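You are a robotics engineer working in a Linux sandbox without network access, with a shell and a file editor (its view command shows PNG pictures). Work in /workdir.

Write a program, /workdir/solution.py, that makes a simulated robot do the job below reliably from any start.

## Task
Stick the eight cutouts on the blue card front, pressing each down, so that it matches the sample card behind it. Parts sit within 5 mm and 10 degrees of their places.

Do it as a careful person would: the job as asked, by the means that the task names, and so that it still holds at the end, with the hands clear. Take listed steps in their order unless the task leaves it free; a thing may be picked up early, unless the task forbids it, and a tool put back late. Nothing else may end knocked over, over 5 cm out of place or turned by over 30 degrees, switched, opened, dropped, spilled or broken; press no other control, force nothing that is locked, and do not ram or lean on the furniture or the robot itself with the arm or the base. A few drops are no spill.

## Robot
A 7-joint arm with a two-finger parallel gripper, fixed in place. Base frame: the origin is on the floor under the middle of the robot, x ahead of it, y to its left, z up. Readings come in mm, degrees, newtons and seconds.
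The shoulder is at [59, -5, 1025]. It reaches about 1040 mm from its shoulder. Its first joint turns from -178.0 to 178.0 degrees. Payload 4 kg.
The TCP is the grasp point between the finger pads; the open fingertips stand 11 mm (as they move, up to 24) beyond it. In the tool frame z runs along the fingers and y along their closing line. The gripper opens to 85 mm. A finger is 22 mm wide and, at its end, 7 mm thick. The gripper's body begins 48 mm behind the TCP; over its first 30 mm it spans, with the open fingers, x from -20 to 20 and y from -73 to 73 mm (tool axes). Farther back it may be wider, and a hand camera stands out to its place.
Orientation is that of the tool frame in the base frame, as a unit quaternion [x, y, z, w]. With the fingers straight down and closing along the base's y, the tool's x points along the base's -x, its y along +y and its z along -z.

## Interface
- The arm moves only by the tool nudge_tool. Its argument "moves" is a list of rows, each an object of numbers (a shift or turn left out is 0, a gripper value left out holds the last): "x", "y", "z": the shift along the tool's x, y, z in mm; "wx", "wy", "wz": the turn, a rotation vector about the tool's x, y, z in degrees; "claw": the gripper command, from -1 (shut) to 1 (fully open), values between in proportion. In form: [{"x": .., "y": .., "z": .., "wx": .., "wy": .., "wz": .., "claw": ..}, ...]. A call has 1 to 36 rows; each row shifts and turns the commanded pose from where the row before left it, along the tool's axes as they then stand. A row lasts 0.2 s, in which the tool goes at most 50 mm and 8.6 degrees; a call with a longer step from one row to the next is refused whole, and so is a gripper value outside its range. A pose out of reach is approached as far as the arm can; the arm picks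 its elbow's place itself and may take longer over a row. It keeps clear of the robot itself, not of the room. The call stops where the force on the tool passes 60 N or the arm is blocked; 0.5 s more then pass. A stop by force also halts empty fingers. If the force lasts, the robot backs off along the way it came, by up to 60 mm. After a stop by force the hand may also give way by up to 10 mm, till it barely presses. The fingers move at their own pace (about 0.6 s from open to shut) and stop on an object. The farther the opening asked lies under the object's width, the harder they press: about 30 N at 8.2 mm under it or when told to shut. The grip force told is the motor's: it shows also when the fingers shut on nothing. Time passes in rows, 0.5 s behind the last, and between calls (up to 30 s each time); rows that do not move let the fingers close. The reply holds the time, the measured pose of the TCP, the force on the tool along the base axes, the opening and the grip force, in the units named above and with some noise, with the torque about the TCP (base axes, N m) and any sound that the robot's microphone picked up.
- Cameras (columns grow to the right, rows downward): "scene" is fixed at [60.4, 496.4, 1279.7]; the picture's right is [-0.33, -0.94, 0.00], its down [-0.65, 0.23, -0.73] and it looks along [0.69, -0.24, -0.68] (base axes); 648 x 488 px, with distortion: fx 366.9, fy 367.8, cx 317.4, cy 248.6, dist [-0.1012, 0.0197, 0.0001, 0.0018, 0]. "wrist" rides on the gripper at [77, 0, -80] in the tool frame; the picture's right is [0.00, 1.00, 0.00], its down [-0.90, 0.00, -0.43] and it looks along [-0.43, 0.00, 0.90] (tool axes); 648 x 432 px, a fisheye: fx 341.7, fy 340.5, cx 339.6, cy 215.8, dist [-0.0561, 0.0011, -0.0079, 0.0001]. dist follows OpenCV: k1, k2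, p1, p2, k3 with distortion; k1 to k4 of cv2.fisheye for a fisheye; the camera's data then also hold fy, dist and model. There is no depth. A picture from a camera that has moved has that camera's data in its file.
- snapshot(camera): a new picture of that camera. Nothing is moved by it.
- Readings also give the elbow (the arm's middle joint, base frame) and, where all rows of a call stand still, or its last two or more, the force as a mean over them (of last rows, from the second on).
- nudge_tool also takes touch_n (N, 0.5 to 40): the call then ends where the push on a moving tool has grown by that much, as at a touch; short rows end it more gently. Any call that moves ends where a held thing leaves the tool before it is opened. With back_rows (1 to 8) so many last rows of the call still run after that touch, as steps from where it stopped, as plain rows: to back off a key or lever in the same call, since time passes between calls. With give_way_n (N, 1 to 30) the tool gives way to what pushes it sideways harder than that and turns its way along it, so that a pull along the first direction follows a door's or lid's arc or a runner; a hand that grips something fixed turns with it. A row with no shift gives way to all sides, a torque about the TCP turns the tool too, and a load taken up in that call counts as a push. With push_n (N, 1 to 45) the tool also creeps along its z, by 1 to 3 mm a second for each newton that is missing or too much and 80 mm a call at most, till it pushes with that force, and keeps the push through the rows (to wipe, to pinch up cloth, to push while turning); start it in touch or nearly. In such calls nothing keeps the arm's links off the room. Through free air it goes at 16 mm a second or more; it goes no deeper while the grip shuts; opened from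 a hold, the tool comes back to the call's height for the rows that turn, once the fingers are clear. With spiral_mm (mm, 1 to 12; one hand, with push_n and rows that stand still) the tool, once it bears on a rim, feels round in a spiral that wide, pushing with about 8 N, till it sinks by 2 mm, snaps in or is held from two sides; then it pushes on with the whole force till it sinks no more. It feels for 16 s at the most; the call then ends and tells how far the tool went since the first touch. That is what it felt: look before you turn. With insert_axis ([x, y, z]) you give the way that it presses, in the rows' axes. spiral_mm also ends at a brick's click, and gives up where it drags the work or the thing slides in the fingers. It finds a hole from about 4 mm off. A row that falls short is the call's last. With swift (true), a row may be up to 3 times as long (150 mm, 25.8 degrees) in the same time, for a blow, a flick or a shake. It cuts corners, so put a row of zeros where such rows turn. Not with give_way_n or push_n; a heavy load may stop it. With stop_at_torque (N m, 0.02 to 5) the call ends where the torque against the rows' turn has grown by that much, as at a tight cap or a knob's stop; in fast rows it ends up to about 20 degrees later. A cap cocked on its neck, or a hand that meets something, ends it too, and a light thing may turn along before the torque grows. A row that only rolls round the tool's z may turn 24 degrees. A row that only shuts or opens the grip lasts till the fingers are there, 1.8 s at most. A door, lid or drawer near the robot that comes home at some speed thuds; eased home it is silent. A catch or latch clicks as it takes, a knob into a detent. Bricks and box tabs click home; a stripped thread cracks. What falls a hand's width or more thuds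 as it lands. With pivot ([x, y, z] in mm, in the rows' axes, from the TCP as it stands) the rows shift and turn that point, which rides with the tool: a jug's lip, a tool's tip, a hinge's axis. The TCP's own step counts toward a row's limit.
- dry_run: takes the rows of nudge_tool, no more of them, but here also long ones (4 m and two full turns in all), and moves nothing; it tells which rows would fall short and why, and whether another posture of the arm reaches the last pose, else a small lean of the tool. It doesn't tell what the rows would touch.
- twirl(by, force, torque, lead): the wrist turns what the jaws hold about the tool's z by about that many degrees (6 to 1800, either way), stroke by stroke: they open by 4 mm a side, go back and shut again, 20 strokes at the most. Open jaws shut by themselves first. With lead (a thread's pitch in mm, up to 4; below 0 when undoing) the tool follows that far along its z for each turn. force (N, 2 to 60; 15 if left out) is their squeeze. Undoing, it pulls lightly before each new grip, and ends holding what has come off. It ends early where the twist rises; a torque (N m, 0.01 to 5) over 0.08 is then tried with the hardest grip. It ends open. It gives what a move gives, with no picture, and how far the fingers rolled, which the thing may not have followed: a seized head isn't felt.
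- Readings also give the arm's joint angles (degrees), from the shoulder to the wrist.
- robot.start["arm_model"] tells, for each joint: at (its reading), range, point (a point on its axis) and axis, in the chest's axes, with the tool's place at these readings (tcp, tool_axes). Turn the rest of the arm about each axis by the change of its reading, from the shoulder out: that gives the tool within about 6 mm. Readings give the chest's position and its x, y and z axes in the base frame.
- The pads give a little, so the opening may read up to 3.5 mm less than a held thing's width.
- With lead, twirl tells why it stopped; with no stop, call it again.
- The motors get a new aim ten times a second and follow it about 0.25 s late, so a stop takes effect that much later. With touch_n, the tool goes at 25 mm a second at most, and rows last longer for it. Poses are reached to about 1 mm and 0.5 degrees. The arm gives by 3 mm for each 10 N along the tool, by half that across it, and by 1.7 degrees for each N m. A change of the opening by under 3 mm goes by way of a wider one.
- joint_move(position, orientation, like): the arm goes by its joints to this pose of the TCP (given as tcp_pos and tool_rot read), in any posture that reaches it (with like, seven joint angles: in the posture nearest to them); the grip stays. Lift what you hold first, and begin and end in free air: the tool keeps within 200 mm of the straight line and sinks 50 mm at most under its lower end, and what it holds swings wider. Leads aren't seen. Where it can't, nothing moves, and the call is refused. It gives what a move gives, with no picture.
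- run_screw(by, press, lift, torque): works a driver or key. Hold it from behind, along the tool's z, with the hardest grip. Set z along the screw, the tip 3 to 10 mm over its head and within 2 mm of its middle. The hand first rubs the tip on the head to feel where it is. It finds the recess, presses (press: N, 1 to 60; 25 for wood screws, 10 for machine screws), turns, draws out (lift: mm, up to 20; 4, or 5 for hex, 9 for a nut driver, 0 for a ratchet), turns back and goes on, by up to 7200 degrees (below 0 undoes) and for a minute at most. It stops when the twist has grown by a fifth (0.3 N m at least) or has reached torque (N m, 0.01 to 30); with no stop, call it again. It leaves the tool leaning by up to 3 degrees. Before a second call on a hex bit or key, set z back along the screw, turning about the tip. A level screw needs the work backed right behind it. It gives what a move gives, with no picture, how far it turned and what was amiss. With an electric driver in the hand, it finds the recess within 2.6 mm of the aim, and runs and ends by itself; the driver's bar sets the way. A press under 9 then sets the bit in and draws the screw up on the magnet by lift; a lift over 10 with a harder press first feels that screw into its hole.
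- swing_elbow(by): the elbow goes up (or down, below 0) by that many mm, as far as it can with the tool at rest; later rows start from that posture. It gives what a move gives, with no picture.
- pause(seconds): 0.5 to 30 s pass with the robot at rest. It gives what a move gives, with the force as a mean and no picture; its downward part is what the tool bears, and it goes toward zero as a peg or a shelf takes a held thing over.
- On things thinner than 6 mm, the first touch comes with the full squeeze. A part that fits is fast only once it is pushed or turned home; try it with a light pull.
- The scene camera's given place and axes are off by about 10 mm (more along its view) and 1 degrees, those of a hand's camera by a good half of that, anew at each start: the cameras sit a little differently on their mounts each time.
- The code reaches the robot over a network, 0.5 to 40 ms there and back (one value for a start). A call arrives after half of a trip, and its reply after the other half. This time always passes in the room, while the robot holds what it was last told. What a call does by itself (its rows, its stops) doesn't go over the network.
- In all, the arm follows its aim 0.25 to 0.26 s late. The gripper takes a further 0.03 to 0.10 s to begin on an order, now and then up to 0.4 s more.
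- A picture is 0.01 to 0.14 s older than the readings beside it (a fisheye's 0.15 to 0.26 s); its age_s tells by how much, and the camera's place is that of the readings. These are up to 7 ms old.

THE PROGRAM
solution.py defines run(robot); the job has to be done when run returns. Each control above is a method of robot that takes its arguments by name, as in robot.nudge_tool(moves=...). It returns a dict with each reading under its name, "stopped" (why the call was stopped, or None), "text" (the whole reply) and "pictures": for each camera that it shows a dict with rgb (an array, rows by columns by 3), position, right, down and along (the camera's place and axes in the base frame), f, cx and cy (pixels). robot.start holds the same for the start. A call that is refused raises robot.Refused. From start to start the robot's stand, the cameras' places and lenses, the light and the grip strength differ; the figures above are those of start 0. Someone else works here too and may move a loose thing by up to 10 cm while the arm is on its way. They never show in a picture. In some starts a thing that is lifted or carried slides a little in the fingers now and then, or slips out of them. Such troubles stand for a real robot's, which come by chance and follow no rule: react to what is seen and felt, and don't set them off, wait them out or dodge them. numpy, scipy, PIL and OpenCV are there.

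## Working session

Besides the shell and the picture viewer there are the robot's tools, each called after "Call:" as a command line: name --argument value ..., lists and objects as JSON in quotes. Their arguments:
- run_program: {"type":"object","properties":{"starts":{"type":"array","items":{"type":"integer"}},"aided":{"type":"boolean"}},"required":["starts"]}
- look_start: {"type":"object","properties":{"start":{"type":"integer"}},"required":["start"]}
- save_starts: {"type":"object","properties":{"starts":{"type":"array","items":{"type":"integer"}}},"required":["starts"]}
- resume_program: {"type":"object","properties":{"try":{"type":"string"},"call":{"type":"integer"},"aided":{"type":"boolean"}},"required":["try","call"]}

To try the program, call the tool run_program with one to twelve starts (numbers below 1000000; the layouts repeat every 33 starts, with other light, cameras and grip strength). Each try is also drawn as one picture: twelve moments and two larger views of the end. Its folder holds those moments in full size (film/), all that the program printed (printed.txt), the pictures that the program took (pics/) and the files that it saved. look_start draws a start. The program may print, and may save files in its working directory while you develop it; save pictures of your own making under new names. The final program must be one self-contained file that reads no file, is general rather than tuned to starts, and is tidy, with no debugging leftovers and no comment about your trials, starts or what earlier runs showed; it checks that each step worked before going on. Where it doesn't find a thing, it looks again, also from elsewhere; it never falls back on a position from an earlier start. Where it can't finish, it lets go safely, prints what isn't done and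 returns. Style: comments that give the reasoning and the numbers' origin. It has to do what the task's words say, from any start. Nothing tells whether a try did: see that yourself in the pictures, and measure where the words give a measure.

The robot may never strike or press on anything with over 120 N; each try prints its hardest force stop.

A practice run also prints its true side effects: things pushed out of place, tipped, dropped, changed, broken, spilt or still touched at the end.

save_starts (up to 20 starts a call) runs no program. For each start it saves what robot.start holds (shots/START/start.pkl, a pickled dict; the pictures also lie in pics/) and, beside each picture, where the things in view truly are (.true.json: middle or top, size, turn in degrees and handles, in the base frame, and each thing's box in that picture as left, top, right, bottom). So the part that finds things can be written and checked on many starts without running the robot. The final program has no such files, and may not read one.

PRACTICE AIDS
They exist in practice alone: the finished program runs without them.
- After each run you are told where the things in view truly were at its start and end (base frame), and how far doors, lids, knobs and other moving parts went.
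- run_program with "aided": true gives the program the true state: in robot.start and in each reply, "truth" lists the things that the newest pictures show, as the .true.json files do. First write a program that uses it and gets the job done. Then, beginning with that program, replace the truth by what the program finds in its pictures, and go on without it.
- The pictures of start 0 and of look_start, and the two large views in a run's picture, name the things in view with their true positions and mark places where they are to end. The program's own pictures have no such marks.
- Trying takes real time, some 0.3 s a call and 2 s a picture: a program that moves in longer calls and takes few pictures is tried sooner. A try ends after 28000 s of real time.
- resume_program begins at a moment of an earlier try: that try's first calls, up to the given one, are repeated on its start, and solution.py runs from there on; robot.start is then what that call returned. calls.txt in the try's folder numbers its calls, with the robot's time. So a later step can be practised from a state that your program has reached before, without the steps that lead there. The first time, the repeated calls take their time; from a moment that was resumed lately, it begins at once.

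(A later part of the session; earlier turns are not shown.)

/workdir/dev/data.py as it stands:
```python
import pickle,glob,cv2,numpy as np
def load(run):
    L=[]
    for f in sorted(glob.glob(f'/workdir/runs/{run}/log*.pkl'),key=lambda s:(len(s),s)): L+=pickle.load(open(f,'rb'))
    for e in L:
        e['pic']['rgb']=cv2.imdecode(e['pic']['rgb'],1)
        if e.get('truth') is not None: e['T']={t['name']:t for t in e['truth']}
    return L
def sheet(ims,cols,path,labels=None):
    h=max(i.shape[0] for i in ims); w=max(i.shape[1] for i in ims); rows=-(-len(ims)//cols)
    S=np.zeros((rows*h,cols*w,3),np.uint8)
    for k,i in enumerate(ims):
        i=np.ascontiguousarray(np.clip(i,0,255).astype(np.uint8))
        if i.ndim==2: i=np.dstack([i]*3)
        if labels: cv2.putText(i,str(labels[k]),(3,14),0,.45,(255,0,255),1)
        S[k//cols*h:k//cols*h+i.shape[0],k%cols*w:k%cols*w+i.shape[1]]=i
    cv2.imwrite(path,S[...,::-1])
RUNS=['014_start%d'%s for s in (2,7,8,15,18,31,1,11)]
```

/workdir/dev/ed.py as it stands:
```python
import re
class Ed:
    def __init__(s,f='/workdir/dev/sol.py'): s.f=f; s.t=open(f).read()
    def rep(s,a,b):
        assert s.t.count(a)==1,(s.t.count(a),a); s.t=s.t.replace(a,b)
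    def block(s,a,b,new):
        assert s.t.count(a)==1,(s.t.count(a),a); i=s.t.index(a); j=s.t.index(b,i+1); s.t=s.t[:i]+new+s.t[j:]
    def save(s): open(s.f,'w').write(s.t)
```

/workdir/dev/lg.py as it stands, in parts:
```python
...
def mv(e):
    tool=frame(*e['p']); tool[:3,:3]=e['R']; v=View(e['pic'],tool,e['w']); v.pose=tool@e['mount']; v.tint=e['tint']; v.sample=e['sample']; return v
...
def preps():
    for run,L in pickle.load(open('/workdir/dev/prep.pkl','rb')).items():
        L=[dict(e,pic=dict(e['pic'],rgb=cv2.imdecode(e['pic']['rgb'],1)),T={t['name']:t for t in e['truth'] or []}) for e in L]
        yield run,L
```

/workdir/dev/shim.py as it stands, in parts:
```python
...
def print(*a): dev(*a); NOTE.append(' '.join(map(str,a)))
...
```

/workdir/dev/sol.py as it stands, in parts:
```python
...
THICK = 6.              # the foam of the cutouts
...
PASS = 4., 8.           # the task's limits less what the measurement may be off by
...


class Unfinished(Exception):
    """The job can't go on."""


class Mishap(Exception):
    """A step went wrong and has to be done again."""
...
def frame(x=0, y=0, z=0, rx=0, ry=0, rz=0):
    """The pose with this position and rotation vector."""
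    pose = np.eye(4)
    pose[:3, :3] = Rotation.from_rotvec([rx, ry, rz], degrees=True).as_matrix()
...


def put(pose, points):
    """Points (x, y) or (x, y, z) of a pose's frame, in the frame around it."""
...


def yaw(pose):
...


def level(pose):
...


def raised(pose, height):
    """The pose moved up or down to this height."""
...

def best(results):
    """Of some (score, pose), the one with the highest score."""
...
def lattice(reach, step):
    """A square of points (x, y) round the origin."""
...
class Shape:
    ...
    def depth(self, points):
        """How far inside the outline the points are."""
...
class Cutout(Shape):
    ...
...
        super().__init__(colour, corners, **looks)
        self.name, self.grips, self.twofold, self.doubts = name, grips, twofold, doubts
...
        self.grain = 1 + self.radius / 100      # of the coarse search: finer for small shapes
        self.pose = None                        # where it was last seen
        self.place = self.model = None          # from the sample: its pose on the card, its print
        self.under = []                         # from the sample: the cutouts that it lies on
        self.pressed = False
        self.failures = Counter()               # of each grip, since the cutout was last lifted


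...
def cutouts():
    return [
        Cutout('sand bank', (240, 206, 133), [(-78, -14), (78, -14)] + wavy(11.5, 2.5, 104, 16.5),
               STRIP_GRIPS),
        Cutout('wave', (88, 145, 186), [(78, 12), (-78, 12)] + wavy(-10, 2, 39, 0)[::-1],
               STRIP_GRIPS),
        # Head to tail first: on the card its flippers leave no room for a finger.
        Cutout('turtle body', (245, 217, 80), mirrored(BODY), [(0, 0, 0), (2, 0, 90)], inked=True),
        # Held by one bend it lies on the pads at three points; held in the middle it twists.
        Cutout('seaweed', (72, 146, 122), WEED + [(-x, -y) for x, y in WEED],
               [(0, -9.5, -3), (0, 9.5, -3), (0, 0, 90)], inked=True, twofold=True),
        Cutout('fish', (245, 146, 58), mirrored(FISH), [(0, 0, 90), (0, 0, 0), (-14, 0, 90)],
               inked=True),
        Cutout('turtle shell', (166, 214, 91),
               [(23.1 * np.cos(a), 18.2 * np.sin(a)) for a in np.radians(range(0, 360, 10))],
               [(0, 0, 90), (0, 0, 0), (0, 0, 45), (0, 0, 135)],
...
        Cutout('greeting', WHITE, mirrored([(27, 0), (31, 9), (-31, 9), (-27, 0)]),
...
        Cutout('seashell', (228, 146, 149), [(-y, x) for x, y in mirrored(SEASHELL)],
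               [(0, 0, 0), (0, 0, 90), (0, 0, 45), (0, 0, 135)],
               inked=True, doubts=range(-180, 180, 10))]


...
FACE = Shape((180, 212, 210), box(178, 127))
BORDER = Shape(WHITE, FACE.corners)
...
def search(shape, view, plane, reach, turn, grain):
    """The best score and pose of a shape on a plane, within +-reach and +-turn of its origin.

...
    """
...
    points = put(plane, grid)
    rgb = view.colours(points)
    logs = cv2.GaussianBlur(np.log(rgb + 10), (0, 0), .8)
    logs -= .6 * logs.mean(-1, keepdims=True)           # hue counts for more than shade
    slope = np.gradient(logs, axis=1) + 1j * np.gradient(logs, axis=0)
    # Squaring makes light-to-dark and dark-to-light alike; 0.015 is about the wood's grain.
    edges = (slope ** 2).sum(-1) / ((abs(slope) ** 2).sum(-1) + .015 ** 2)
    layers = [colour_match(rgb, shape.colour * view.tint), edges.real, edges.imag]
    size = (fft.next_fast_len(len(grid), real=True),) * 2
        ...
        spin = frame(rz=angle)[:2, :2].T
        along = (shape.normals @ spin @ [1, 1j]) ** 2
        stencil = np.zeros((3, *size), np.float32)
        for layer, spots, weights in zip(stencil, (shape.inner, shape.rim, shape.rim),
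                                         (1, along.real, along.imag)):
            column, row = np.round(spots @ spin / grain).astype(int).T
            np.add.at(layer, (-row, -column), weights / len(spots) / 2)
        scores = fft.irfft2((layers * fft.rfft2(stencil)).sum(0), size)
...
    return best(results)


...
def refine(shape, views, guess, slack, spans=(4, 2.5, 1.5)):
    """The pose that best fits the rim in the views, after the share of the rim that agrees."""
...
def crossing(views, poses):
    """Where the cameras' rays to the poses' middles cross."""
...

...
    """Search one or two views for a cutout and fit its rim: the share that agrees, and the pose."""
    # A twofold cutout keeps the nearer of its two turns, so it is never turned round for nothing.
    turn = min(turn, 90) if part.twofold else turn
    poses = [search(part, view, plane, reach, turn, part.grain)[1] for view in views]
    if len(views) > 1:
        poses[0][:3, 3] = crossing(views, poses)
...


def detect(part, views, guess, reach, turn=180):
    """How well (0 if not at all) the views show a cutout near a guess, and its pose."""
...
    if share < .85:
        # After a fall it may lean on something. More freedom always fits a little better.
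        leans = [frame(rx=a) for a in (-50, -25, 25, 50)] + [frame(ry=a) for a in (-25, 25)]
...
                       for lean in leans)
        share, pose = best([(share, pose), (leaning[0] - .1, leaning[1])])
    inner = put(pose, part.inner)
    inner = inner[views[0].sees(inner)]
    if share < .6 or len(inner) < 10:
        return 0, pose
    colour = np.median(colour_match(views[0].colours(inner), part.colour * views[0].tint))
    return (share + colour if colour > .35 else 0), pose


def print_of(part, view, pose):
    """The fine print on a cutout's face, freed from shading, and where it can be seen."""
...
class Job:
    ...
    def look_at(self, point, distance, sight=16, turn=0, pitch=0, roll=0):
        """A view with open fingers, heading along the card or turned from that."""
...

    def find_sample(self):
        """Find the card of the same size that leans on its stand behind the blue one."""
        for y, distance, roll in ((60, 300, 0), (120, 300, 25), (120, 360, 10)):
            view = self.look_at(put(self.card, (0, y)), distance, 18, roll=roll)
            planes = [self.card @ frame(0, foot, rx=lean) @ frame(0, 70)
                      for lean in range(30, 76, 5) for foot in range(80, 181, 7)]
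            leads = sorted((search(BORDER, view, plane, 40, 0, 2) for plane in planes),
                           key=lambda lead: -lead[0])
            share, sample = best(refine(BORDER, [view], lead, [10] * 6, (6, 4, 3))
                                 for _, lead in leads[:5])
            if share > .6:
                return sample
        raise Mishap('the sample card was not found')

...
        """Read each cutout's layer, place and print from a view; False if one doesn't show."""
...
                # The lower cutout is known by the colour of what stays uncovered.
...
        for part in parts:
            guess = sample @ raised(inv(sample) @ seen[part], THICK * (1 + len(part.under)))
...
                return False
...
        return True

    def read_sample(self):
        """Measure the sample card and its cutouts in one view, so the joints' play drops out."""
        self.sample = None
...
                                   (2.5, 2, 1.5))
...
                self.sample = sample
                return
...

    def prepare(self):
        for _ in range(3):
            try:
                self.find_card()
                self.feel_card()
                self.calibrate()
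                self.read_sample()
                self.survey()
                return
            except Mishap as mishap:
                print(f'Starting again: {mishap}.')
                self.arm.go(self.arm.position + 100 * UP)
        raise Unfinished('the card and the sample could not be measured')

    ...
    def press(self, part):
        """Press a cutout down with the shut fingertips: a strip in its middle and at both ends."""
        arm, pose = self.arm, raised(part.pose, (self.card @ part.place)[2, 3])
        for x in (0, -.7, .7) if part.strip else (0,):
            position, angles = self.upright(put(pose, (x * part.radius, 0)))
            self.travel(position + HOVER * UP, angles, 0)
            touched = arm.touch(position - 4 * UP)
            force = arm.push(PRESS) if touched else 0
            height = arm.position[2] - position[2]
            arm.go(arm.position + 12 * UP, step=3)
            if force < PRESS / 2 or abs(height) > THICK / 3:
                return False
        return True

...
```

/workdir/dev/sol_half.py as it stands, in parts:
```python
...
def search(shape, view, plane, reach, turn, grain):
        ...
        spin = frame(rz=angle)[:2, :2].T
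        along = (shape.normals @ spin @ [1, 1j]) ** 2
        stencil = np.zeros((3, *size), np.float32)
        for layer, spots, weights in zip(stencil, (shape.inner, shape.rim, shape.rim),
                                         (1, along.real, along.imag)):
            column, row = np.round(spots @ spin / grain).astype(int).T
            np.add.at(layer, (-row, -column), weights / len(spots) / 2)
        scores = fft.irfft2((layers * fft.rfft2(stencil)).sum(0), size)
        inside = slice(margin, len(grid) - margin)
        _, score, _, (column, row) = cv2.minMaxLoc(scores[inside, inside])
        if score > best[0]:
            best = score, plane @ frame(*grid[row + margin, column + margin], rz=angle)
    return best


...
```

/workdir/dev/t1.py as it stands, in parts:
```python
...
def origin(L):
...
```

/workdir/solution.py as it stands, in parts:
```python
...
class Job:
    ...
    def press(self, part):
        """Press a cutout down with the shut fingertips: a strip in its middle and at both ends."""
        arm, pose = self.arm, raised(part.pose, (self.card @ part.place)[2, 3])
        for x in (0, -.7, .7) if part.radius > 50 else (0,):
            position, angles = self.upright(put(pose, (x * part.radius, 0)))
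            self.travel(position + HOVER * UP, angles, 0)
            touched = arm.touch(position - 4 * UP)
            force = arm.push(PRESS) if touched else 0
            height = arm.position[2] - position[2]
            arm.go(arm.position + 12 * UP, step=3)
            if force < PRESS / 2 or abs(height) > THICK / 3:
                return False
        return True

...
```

```bash
cd /workdir/dev; python - <<'E'
from ed import *
e=Ed()
e.rep('''    """The best score and pose of a shape on a plane, within +-reach and +-turn of its origin.

    Half the score is for the colour inside, half for edges that run along the outline.
    """
    margin = int(shape.radius / grain) + 2
    grid = lattice(reach + margin * grain, grain)
''','''    """The best score and pose of a shape on a plane, within +-reach and +-turn of its origin.

    reach may be a pair for x and y. Half the score is for the colour inside the outline, half
    for edges that run along it.
    """
    grid = lattice(np.max(reach) + shape.radius + 2 * grain, grain)
    allowed = (abs(grid) <= reach).all(-1).astype(np.uint8)
''')
e.block("        inside = slice(margin, len(grid) - margin)","    return best(results)","""        _, score, _, (column, row) = cv2.minMaxLoc(scores[:len(grid), :len(grid)], allowed)
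        results.append((score, plane @ frame(*grid[row, column], rz=angle)))
""")
e.block("def detect(part, views, guess, reach, turn=180):","    inner = put(pose, part.inner)","""def locate(part, views, plane, reach, turn, slack):
    \"\"\"Search one or two views for a cutout and fit its rim: the share that agrees, and the pose.\"\"\"
    # A twofold cutout keeps the nearer of its two turns, so it is never turned round for nothing.
    turn = min(turn, 90) if part.twofold else turn
    poses = [search(part, view, plane, reach, turn, part.grain)[1] for view in views]
    if len(views) > 1:
        poses[0][:3, 3] = crossing(views, poses)
    fits = [refine(part, views, poses[0], slack)]
    if part.strip:
        # The coarse search hardly tells a wavy side from a straight one.
        fits.append(refine(part, views, poses[0] @ frame(rz=180), slack))
    return best(fits)


def detect(part, views, guess, reach, turn=180):
    \"\"\"How well (0 if not at all) the views show a cutout near a guess, and its pose.\"\"\"
    share, pose = locate(part, views, guess, reach, turn, (5, 5, 1, 2, 2, 15))
    if share < .85:
        # After a fall it may lean on something. More freedom always fits a little better.
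        leans = [frame(rx=a) for a in (-50, -25, 25, 50)] + [frame(ry=a) for a in (-25, 25)]
        leaning = best(locate(part, views, level(pose) @ lean, 12, 15, (5, 5, 1, 10, 10, 15))
                       for lean in leans)
        share, pose = best([(share, pose), (leaning[0] - .1, leaning[1])])
""")
e.rep("""        self.grain = 1 +""","""        self.strip = self.radius > 50
        self.grain = 1 +""")
e.rep("if part.radius > 50 else (0,)","if part.strip else (0,)")
e.block("    def read_sample(self):","    def prepare(self):","""    def read_places(self, view, sample):
        \"\"\"Read each cutout's layer, place and print from a view; False if one doesn't show.\"\"\"
        parts = cutouts()
        # Between the two layers' heights, a view from the front shifts a cutout by little. The
        # search stays on the card: the lip of its stand looks much like the sand bank.
        seen = {part: locate(part, [view], sample @ frame(z=1.5 * THICK), (80, 55), 180, FLAT)[1]
                for part in parts}
        parts.sort(key=lambda part: -part.area)
        for lower, upper in itertools.combinations(parts, 2):
            if lower.depth(put(inv(seen[lower]), seen[upper][:3, 3])) > 0:
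                upper.under.append(lower)
                # The lower cutout is known by the colour of what stays uncovered.
                covered = upper.depth(put(inv(seen[upper]) @ seen[lower], lower.inner)) > -1
                lower.inner = lower.inner[~covered]
        for part in parts:
            guess = sample @ raised(inv(sample) @ seen[part], THICK * (1 + len(part.under)))
            share, pose = locate(part, [view], guess, 6, 10, FLAT)
            part.place, part.model = level(inv(sample) @ pose), print_of(part, view, pose)[0]
            # A cutout well out on the border means that another edge was taken for the card's.
            if share < .5 or FACE.depth(put(part.place, part.rim)).min() < 3.5:
                return False
        self.parts = sorted(parts, key=lambda part: len(part.under))
        return True

    def read_sample(self):
        \"\"\"Measure the sample card and its cutouts in one view, so the joints' play drops out.\"\"\"
        self.sample = None
        rough = self.find_sample()
        lean = np.degrees(np.arccos(rough[2, 2]))
        # Seen square on, the white greeting shows against the sand, not against white cut sides.
        # The fit starts a little low, away from the edge of the sand bank.
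        for x, pitch, low in ((0, 15, 1), (-20, 10, 4), (20, 20, 2.5)):
            view = self.look_at(put(rough, (x, -30)), 200, 17, 0, pitch, lean)
            share, sample = refine(BORDER, [view], rough @ frame(y=-low), (3, 3, 3, .2, .2, 1),
                                   (2.5, 2, 1.5))
            if share > .55 and self.read_places(view, sample):
                self.sample = sample
                return
        raise Mishap('the sample card could not be read')

""")
e.rep("""

class Unfinished(Exception):""","""FLAT = 5, 5, .01, .01, .01, 10      # the slack of a fit that may only slide and turn on its plane


class Unfinished(Exception):""")
e.t=e.t.replace("off by\nFLAT","off by\nFLAT")
e.save()
E
sed -n 24,36p sol.py
cat > e11.py <<'E'
from lg import *
T={'sand bank':(0,-44,0),'wave':(0,46,0),'turtle body':(-3.5,2.6,12),'seaweed':(-68,.4,0),'fish':(59.4,3.7,0),'turtle shell':(-8.2,1.8,12),'greeting':(-34.2,-46.2,0),'seashell':(52,-45.5,0)}
R={n:[] for n in T}; SH=[]; PS=[]; FL=[]
_r=sol.refine
for run,L in preps():
    for i,e in enumerate(L):
        if 'find_sample' in e['tag'] and 'find_sample' not in L[i+1]['tag']:
            two='read_sample' in L[i+2]['tag']
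            j=Job.__new__(Job); j.card=e['card']; j.parts=cutouts(); es=[L[i]]+[L[i+1+two]]*3; j.look_at=lambda *a,**k:mv(es.pop(0))
            log=[]
            def ref(shape,views,*a,**k):
                r=_r(shape,views,*a,**k); log.append((getattr(shape,'name','B'),r[0])); return r
            sol.refine=ref
            try: j.read_sample()
            except Mishap as m: print(run,m); continue
            if len(es)<2: print(run,'needed more views')
            SH.append([s for n,s in log if n=='B'][-1]); PS.append([s for n,s in log[-10:]])
            for p in j.parts:
                d=np.r_[p.place[:2,3],yaw(p.place)]-T[p.name]
                if p.name=='greeting': d[2]=(d[2]+90)%180-90
                R[p.name].append(d)
            assert [len(p.under) for p in j.parts]==[0]*5+[1]*3
print([p.name for p in j.parts]);print(np.sort(SH)); print([n for n,s in log[-10:]],np.min(PS,0),np.mean(PS,0),np.max(PS,0),sep='\n')
for n,r in R.items(): r=np.array(r); print('%-12s'%n,r.mean(0),r.std(0),abs(r).max(0))
E
python e11.py
```

```text
THICK = 6.              # the foam of the cutouts
PAD = 11.               # half the width of a finger
HOVER = 22.             # height over the grip or the place at which the hand stops to look
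CRUISE = 50.            # the TCP's height over the card on its way: 14 mm clear of two layers
SQUEEZE = 7.            # asked under a cutout's width: about 25 N, and a loss shows clearly
PRESS = 12.             # a firm fingertip's push, a tenth of what is allowed
GOOD = 2.2, 4.          # a cutout is laid anew beyond this: under half the task's 5 mm, 10 degrees
PASS = 4., 8.           # the task's limits less what the measurement may be off by
FLAT = 5, 5, .01, .01, .01, 10      # the slack of a fit that may only slide and turn on its plane


class Unfinished(Exception):
    """The job can't go on."""
['sand bank', 'wave', 'turtle body', 'seaweed', 'fish', 'turtle shell', 'greeting', 'seashell']
[0.63 0.74 0.74 0.8  0.8  0.8  0.8  0.8  0.8  0.8  0.8  0.8  0.81 0.81 0.81 0.81 0.81 0.81 0.82 0.82 0.82 0.82 0.82 0.83 0.83 0.83 0.84 0.91 0.92 0.93 0.95]
['sand bank', 'sand bank', 'wave', 'wave', 'turtle body', 'turtle shell', 'greeting', 'seaweed', 'fish', 'seashell']
[0.98 0.28 0.99 0.3  0.8  0.92 0.61 0.76 0.92 0.94]
[1.   0.33 1.   0.37 0.86 0.98 0.89 0.91 0.97 0.99]
[1.   0.38 1.   0.43 0.94 1.   1.   0.96 1.   1.  ]
sand bank    [-0.1   0.08 -0.06] [0.06 0.21 0.08] [0.2  0.61 0.23]
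wave         [-0.24  0.18  0.22] [0.09 0.17 0.1 ] [0.47 0.61 0.44]
turtle body  [-0.34  0.29  0.09] [0.1  0.26 0.1 ] [0.53 0.93 0.25]
seaweed      [-0.21 -0.11 -0.06] [0.08 0.25 0.14] [0.41 0.69 0.48]
fish         [-0.03  0.3  -0.06] [0.12 0.25 0.16] [0.26 0.89 0.44]
turtle shell [-0.21  0.07  0.2 ] [0.11 0.23 0.34] [0.46 0.72 0.69]
greeting     [-0.23  0.09 -0.15] [0.08 0.25 0.16] [0.43 0.81 0.42]
seashell     [-0.2   0.11 -0.66] [0.09 0.26 1.25] [0.39 0.77 2.96]
```

```bash
cd /workdir; ls; ls dev; wc -l dev/sol.py; sed -n 1,330p dev/sol.py
```

```text
__pycache__
dev
pics
runs
shots
solution.py
start0
tab.py
aided.py
aided2.py
aided3.py
ba.py
ba3.pkl
base.py
build.sh
c_fish.pkl
c_greeting.pkl
c_sample.pkl
c_sand_bank.pkl
c_seashell.pkl
c_seaweed.pkl
c_turtle_body.pkl
c_turtle_shell.pkl
c_wave.pkl
cache.py
cache2.py
cache3.py
cam.py
card.png
chk.py
chk2.py
col.py
data.py
e1.py
e10.py
e11.py
e12.py
e13.py
e2.py
e3.py
e4.py
e5.py
e6.py
e7.py
e8.py
e9.py
ed.py
harness.py
harness2.py
hbuild.sh
kin.py
lg.py
models.pkl
mounts.pkl
p_body0.png
p_body1.png
p_body2.png
p_fish0.png
p_greet0.png
p_sand0.png
p_sand1.png
p_sea0.png
p_shell0.png
p_wave0.png
p_wave1.png
p_weed0.png
prep.pkl
rect1.py
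samp.py
shapes.py
shim.py
sol.py
sol_half.py
sol_v1.py
sol_v2.py
t1.py
t2.py
t3.py
t4.py
t5.py
t6.py
t7.py
t8.py
t9.py
v.png
vis.py
1102 dev/sol.py
"""Stick the eight cutouts on the blue card front so that it matches the sample card.

The program knows what the card and the cutouts look like, but not where anything is. It
  1. finds the card, feels its height and calibrates the wrist camera on its border,
  2. reads the place of every cutout from the sample card,
  3. lays the cutouts, lower layer first: it measures each where it lies, in the hand and
     after letting go, lays it anew if it is off or has fallen, and presses it down,
  4. checks the finished card and mends what is off.

Lengths are in mm, angles in degrees and forces in N. A pose is a 4 x 4 matrix. A flat thing's
pose is the middle of its top face, with x to the right and y upward in its artwork.
"""
import itertools
from collections import Counter

import cv2
import numpy as np
from numpy.linalg import inv, norm
from scipy import fft, ndimage
from scipy.optimize import least_squares, minimize
from scipy.spatial.transform import Rotation

UP = np.array([0., 0., 1.])
THICK = 6.              # the foam of the cutouts
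PAD = 11.               # half the width of a finger
HOVER = 22.             # height over the grip or the place at which the hand stops to look
CRUISE = 50.            # the TCP's height over the card on its way: 14 mm clear of two layers
SQUEEZE = 7.            # asked under a cutout's width: about 25 N, and a loss shows clearly
PRESS = 12.             # a firm fingertip's push, a tenth of what is allowed
GOOD = 2.2, 4.          # a cutout is laid anew beyond this: under half the task's 5 mm, 10 degrees
PASS = 4., 8.           # the task's limits less what the measurement may be off by
FLAT = 5, 5, .01, .01, .01, 10      # the slack of a fit that may only slide and turn on its plane


class Unfinished(Exception):
    """The job can't go on."""


class Mishap(Exception):
    """A step went wrong and has to be done again."""


# ---------------------------------------------------------------- geometry

def frame(x=0, y=0, z=0, rx=0, ry=0, rz=0):
    """The pose with this position and rotation vector."""
    pose = np.eye(4)
    pose[:3, :3] = Rotation.from_rotvec([rx, ry, rz], degrees=True).as_matrix()
    pose[:3, 3] = x, y, z
    return pose


def put(pose, points):
    """Points (x, y) or (x, y, z) of a pose's frame, in the frame around it."""
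    points = np.asarray(points, float)
    return points @ pose[:3, :points.shape[-1]].T + pose[:3, 3]


def yaw(pose):
    return np.degrees(np.arctan2(pose[1, 0], pose[0, 0]))


def level(pose):
    return frame(*pose[:3, 3], rz=yaw(pose))


def raised(pose, height):
    """The pose moved up or down to this height."""
    return frame(z=height - pose[2, 3]) @ pose


def best(results):
    """Of some (score, pose), the one with the highest score."""
    return max(results, key=lambda result: result[0])


def lattice(reach, step):
    """A square of points (x, y) round the origin."""
    row = step * np.arange(-(reach // step), reach // step + 1)
    return np.stack(np.meshgrid(row, row), -1)


# ---------------------------------------------------------------- what the things look like

class Shape:
    """A flat thing: its colour and its outline (anticlockwise).

    inked: a dark line runs just inside the rim.
    white: the top looks like the cut sides, so the rim that shows is partly the lower one.
    """

    def __init__(self, colour, corners, inked=False, white=False):
        self.colour, self.inked, self.white = np.array(colour, float), inked, white
        self.corners = np.array(corners, np.float32)
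        self.area = cv2.contourArea(self.corners)
        self.radius = float(norm(self.corners, axis=1).max())
        loop = np.vstack([self.corners, self.corners[:1]])
        way = np.r_[0, np.cumsum(norm(np.diff(loop, axis=0), axis=1))]
        at = np.linspace(0, way[-1], int(min(200, way[-1])), endpoint=False)
        behind, self.rim, ahead = (
            np.stack([np.interp((at + step) % way[-1], way, c) for c in loop.T], -1)
            for step in (-.8, 0, .8))
        self.normals = (ahead - behind)[:, ::-1] * [1, -1] / norm(ahead - behind, axis=1)[:, None]
        grid = lattice(self.radius, np.sqrt(self.area / 500)).reshape(-1, 2)
        self.inner = grid[self.depth(grid) > 2]

    def depth(self, points):
        """How far inside the outline the points are."""
        points = np.asarray(points)
        return np.reshape([cv2.pointPolygonTest(self.corners, (float(x), float(y)), True)
                           for x, y in points[..., :2].reshape(-1, 2)], points.shape[:-1])


class Cutout(Shape):
    """A shape to be laid, and what is known of it so far.

    grips: (x, y, direction of closing), the best first.
    twofold: it looks the same after half a turn.
    doubts: the turns that the outline leaves in doubt, between which the print has to decide.
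    """

    def __init__(self, name, colour, corners, grips, twofold=False, doubts=(), **looks):
        super().__init__(colour, corners, **looks)
        self.name, self.grips, self.twofold, self.doubts = name, grips, twofold, doubts
        self.strip = self.radius > 50
        self.grain = 1 + self.radius / 100      # of the coarse search: finer for small shapes
        self.pose = None                        # where it was last seen
        self.place = self.model = None          # from the sample: its pose on the card, its print
        self.under = []                         # from the sample: the cutouts that it lies on
        self.pressed = False
        self.failures = Counter()               # of each grip, since the cutout was last lifted


def mirrored(half):
    return half + [(x, -y) for x, y in half[::-1] if y]


def box(length, width):
    return mirrored([(length / 2, width / 2), (-length / 2, width / 2)])


def wavy(middle, height, period, crest):
    return [(x, middle + height * np.cos(2 * np.pi * (x - crest) / period))
            for x in range(78, -79, -3)]


# Outlines are traced from close pictures, to about 0.3 mm; colours are RGB in middling light.
WHITE = np.array([240., 233., 210.])
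BODY = [(35.9, 0), (35.2, 2.5), (33.8, 4.6), (31.4, 6.4), (27.1, 7.8), (23.5, 8.1), (17.6, 6.8),
        (14, 10.6), (16, 12.8), (17.7, 16.5), (17.7, 19.6), (16.4, 22.8), (14.4, 25), (11.8, 26.7),
        (7.5, 27.9), (2.6, 28.7), (-1.1, 28), (-.8, 25.8), (1.4, 23.1), (2.7, 19), (1.4, 17.8),
        (-5, 18.3), (-12, 17.5), (-16, 16.3), (-20, 20.2), (-22.8, 21.5), (-27.2, 22.6),
        (-31, 22.3), (-32.1, 19.8), (-31.4, 15.4), (-29, 10.9), (-26.2, 7.4), (-28, 3.3), (-36, 0)]
WEED = [(.1, -24.5), (2, -23.9), (4, -22.8), (5.9, -19.6), (5.7, -16.1), (4.4, -9.7), (4.5, -5.9),
        (6.9, .9), (7.7, 4.3), (7.9, 7.3), (7.4, 13.1), (5.6, 20.5), (3.3, 23.4)]
FISH = [(17, 0), (15.8, 3.7), (14.3, 5.6), (12.3, 7.2), (8.3, 9.2), (2.6, 9.8), (-2.3, 8.8),
        (-5.9, 6.8), (-9.2, 3.7), (-17, 8.7)]
SEASHELL = [(9.5, 0), (8.9, 3.5), (6.9, 7.1), (3.6, 9.5), (0, 10.2), (-2.5, 9.7), (-5.3, 8.3),
            (-7.9, 5.3), (-9.4, 4.4)]
STRIP_GRIPS = [(x, 0, 90) for x in (0, 25, -25, 50, -50, 66, -66)]


def cutouts():
    return [
        Cutout('sand bank', (240, 206, 133), [(-78, -14), (78, -14)] + wavy(11.5, 2.5, 104, 16.5),
               STRIP_GRIPS),
        Cutout('wave', (88, 145, 186), [(78, 12), (-78, 12)] + wavy(-10, 2, 39, 0)[::-1],
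               STRIP_GRIPS),
        # Head to tail first: on the card its flippers leave no room for a finger.
        Cutout('turtle body', (245, 217, 80), mirrored(BODY), [(0, 0, 0), (2, 0, 90)], inked=True),
        # Held by one bend it lies on the pads at three points; held in the middle it twists.
        Cutout('seaweed', (72, 146, 122), WEED + [(-x, -y) for x, y in WEED],
               [(0, -9.5, -3), (0, 9.5, -3), (0, 0, 90)], inked=True, twofold=True),
        Cutout('fish', (245, 146, 58), mirrored(FISH), [(0, 0, 90), (0, 0, 0), (-14, 0, 90)],
               inked=True),
        Cutout('turtle shell', (166, 214, 91),
               [(23.1 * np.cos(a), 18.2 * np.sin(a)) for a in np.radians(range(0, 360, 10))],
               [(0, 0, 90), (0, 0, 0), (0, 0, 45), (0, 0, 135)],
               inked=True, twofold=True, doubts=(-10, 0, 10)),
        Cutout('greeting', WHITE, mirrored([(27, 0), (31, 9), (-31, 9), (-27, 0)]),
               [(0, 0, 90), (16, 0, 90), (-16, 0, 90), (0, 0, 0)], white=True, doubts=(0, 180)),
        Cutout('seashell', (228, 146, 149), [(-y, x) for x, y in mirrored(SEASHELL)],
               [(0, 0, 0), (0, 0, 90), (0, 0, 45), (0, 0, 135)],
               inked=True, doubts=range(-180, 180, 10))]


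# The card is 178 x 127 mm. Bare, it shows best by its blue face; with cutouts on it, by its white
# border, which is 4.7 mm wide at the short sides (at the long ones the strips hide its inner rim).
FACE = Shape((180, 212, 210), box(178, 127))
BORDER = Shape(WHITE, FACE.corners)
BORDER.inner = FACE.rim - 2 * FACE.normals
SIDES = np.array(list(itertools.product((-1, 1), range(-54, 55, 3))))
BORDER.rim = np.vstack([FACE.rim, SIDES * [84.3, 1]])
BORDER.normals = np.vstack([FACE.normals, SIDES * [-1, 0]])
# Two bars hold each corner of the card; their tops are 5 mm above it.
HOLDERS = [(Shape(WHITE, box(*size)), frame(u * x, v * y, 5)) for u in (-1, 1) for v in (-1, 1)
           for size, x, y in (((33, 8), 81.5, 68.5), ((8, 33), 94, 56))]


# ---------------------------------------------------------------- seeing

def tip(opening):
    """How far the fingertips stand beyond the TCP: they swing on 57 mm links, from 11 to 24 mm."""
    return np.sqrt(57 ** 2 - ((opening - 12) / 2) ** 2) - 32.85


class View:
    """A picture, its camera and what stands in the way in it: the fingers and the sample."""

    def __init__(self, picture, tool=None, opening=None):
        self.lens, self.tool, self.opening = picture, tool, opening
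        self.rgb = np.asarray(picture['rgb'], np.float32)
        self.pose = frame(*picture['position'])
        axes = np.array([picture[axis] for axis in ('right', 'down', 'along')]).T
        self.pose[:3, :3] = Rotation.from_matrix(axes).as_matrix()
        self.tint, self.sample, self.angles = np.ones(3), None, None

    def project(self, points, camera=None):
        camera = self.pose if camera is None else camera
        lens, k = self.lens, self.lens['dist']
        ray = (points - camera[:3, 3]) @ camera[:3, :3]
        aside = np.hypot(ray[..., 0], ray[..., 1]) + 1e-9
        # Beyond 1.1 rad a point is outside either picture, and the lens formulas fold back.
        angle = np.minimum(np.arctan2(aside, ray[..., 2]), 1.1)
        if lens.get('model') == 'fisheye':
            radius = angle * np.polyval([*k[::-1], 1], angle ** 2)
        else:
            radius = np.tan(angle) * np.polyval([k[1], k[0], 1], np.tan(angle) ** 2)
        flat = ray[..., :2] * (radius / aside)[..., None]
        return flat * [lens['f'], lens['fy']] + [lens['cx'], lens['cy']]

    def colours(self, points):
        pixels = self.project(points).astype(np.float32)
        found = cv2.remap(self.rgb, pixels.reshape(len(pixels), -1, 2), None, cv2.INTER_CUBIC,
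                          borderMode=cv2.BORDER_REPLICATE)
        return np.clip(found.reshape(*pixels.shape[:-1], 3), 0, 255)

    def rays(self, pose, points):
        """The camera's place and its rays to the points, in the frame of a pose."""
        eye = put(inv(pose), self.pose[:3, 3])
        return eye, np.moveaxis(put(inv(pose), points) - eye, -1, 0)

    def sees(self, points):
        pixels = self.project(points)
        seen = ((pixels > 1) & (pixels < np.array(self.rgb.shape[1::-1]) - 2)).all(-1)
        if self.tool is not None:
            # The fisheye's picture is a disc.
            seen &= norm(pixels - [self.lens['cx'], self.lens['cy']], axis=-1) < .94 * self.lens['f']
            # A ray is blocked where it crosses the fingers' slab above their tips and outside
            # their gap; their outer side flares toward the knuckles.
            eye, (x, y, z) = self.rays(self.tool, points)
            depth, half = tip(self.opening) + 1 - eye[2], self.opening / 2
            enter, leave = ((eye[0] + side * (PAD + 1)) / np.maximum(-x, 1e-6) for side in (-1, 1))
            leave = np.minimum(np.minimum(leave, 1), depth / np.maximum(z, 1e-6))
            seen &= ~((enter < leave) & (abs(eye[1] + leave * y) > half - 1)
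                      & (abs(eye[1] + enter * y) < half + 12 + 1.5 * (depth - enter * z)))
        if self.sample is not None:
            # The cutouts on the sample must never be taken for loose ones.
            eye, (x, y, z) = self.rays(self.sample, points)
            hit = (THICK - eye[2]) / np.minimum(z, -1e-6)
            seen &= ~((hit < 1) & (abs(eye[0] + hit * x) < 95) & (abs(eye[1] + hit * y) < 70))
        return seen


def colour_match(rgb, colour):
    """1 where a pixel may be this colour, from deep shade to overexposure, falling off to 0."""
    seen, own = np.log(rgb + 10), np.log(colour + 10)
    trust = np.where(rgb > 250, .01, 1)
    gain = np.clip((trust * (seen - own)).sum(-1) / trust.sum(-1), np.log(.2), np.log(1.4))
    off = seen - np.minimum(own + gain[..., None], np.log(265))
    # The most alike of the cutouts' colours are about 0.3 apart in these units.
    return np.exp(-(off ** 2).sum(-1) / (2 * .13 ** 2))


def search(shape, view, plane, reach, turn, grain):
    """The best score and pose of a shape on a plane, within +-reach and +-turn of its origin.

    reach may be a pair for x and y. Half the score is for the colour inside the outline, half
    for edges that run along it.
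    """
    grid = lattice(np.max(reach) + shape.radius + 2 * grain, grain)
    allowed = (abs(grid) <= reach).all(-1).astype(np.uint8)
    points = put(plane, grid)
    rgb = view.colours(points)
    logs = cv2.GaussianBlur(np.log(rgb + 10), (0, 0), .8)
    logs -= .6 * logs.mean(-1, keepdims=True)           # hue counts for more than shade
    slope = np.gradient(logs, axis=1) + 1j * np.gradient(logs, axis=0)
    # Squaring makes light-to-dark and dark-to-light alike; 0.015 is about the wood's grain.
    edges = (slope ** 2).sum(-1) / ((abs(slope) ** 2).sum(-1) + .015 ** 2)
    layers = [colour_match(rgb, shape.colour * view.tint), edges.real, edges.imag]
    size = (fft.next_fast_len(len(grid), real=True),) * 2
    layers = fft.rfft2(np.array(layers, np.float32) * view.sees(points), size)
    steps = int(turn / min(15, np.degrees(2.5 * grain / shape.radius)) + .9)
    results = []
    for angle in np.linspace(-turn, turn, 2 * steps + 1):
        spin = frame(rz=angle)[:2, :2].T
        along = (shape.normals @ spin @ [1, 1j]) ** 2
        stencil = np.zeros((3, *size), np.float32)
        for layer, spots, weights in zip(stencil, (shape.inner, shape.rim, shape.rim),
                                         (1, along.real, along.imag)):
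            column, row = np.round(spots @ spin / grain).astype(int).T
            np.add.at(layer, (-row, -column), weights / len(spots) / 2)
        scores = fft.irfft2((layers * fft.rfft2(stencil)).sum(0), size)
        _, score, _, (column, row) = cv2.minMaxLoc(scores[:len(grid), :len(grid)], allowed)
        results.append((score, plane @ frame(*grid[row, column], rz=angle)))
    return best(results)


class Edges:
    """Where a view shows the rim of a shape, looked for within +-span of a pose."""

    def __init__(self, shape, view, pose, span):
        flat = np.zeros(len(shape.rim))
        rim, out = np.c_[shape.rim, flat], np.c_[shape.normals, flat]
        along = np.cross(UP, out)
        if shape.white:
            rim[((put(inv(pose), view.pose[:3, 3]) - rim) * out).sum(1) > 0, 2] = -THICK
        seen = view.sees(put(pose, rim - out)) & view.sees(put(pose, rim + 1.5 * out))
        inner = put(pose, shape.inner)
        shown = view.sees(inner)
        own = np.median(view.colours(inner[shown]), axis=0) + 1 if shown.any() else shape.colour
        hue = WHITE / norm(WHITE) if shape is BORDER else own / norm(own)

        # The rim is where the colour most quickly gets unlike the thing's own, going outward.
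        steps = np.arange(-span - 2.4, span + 1.01, .2)
        lines = rim[:, None] + steps[:, None] * out[:, None]
        rgb = np.mean([view.colours(put(pose, lines + s * along[:, None])) for s in (-.5, 0, .5)], 0)
        rgb /= norm(own)
        light = rgb @ hue
        unlike = norm(rgb - light[..., None] * hue, axis=-1) - (.1 if shape.inked else .35) * light
```

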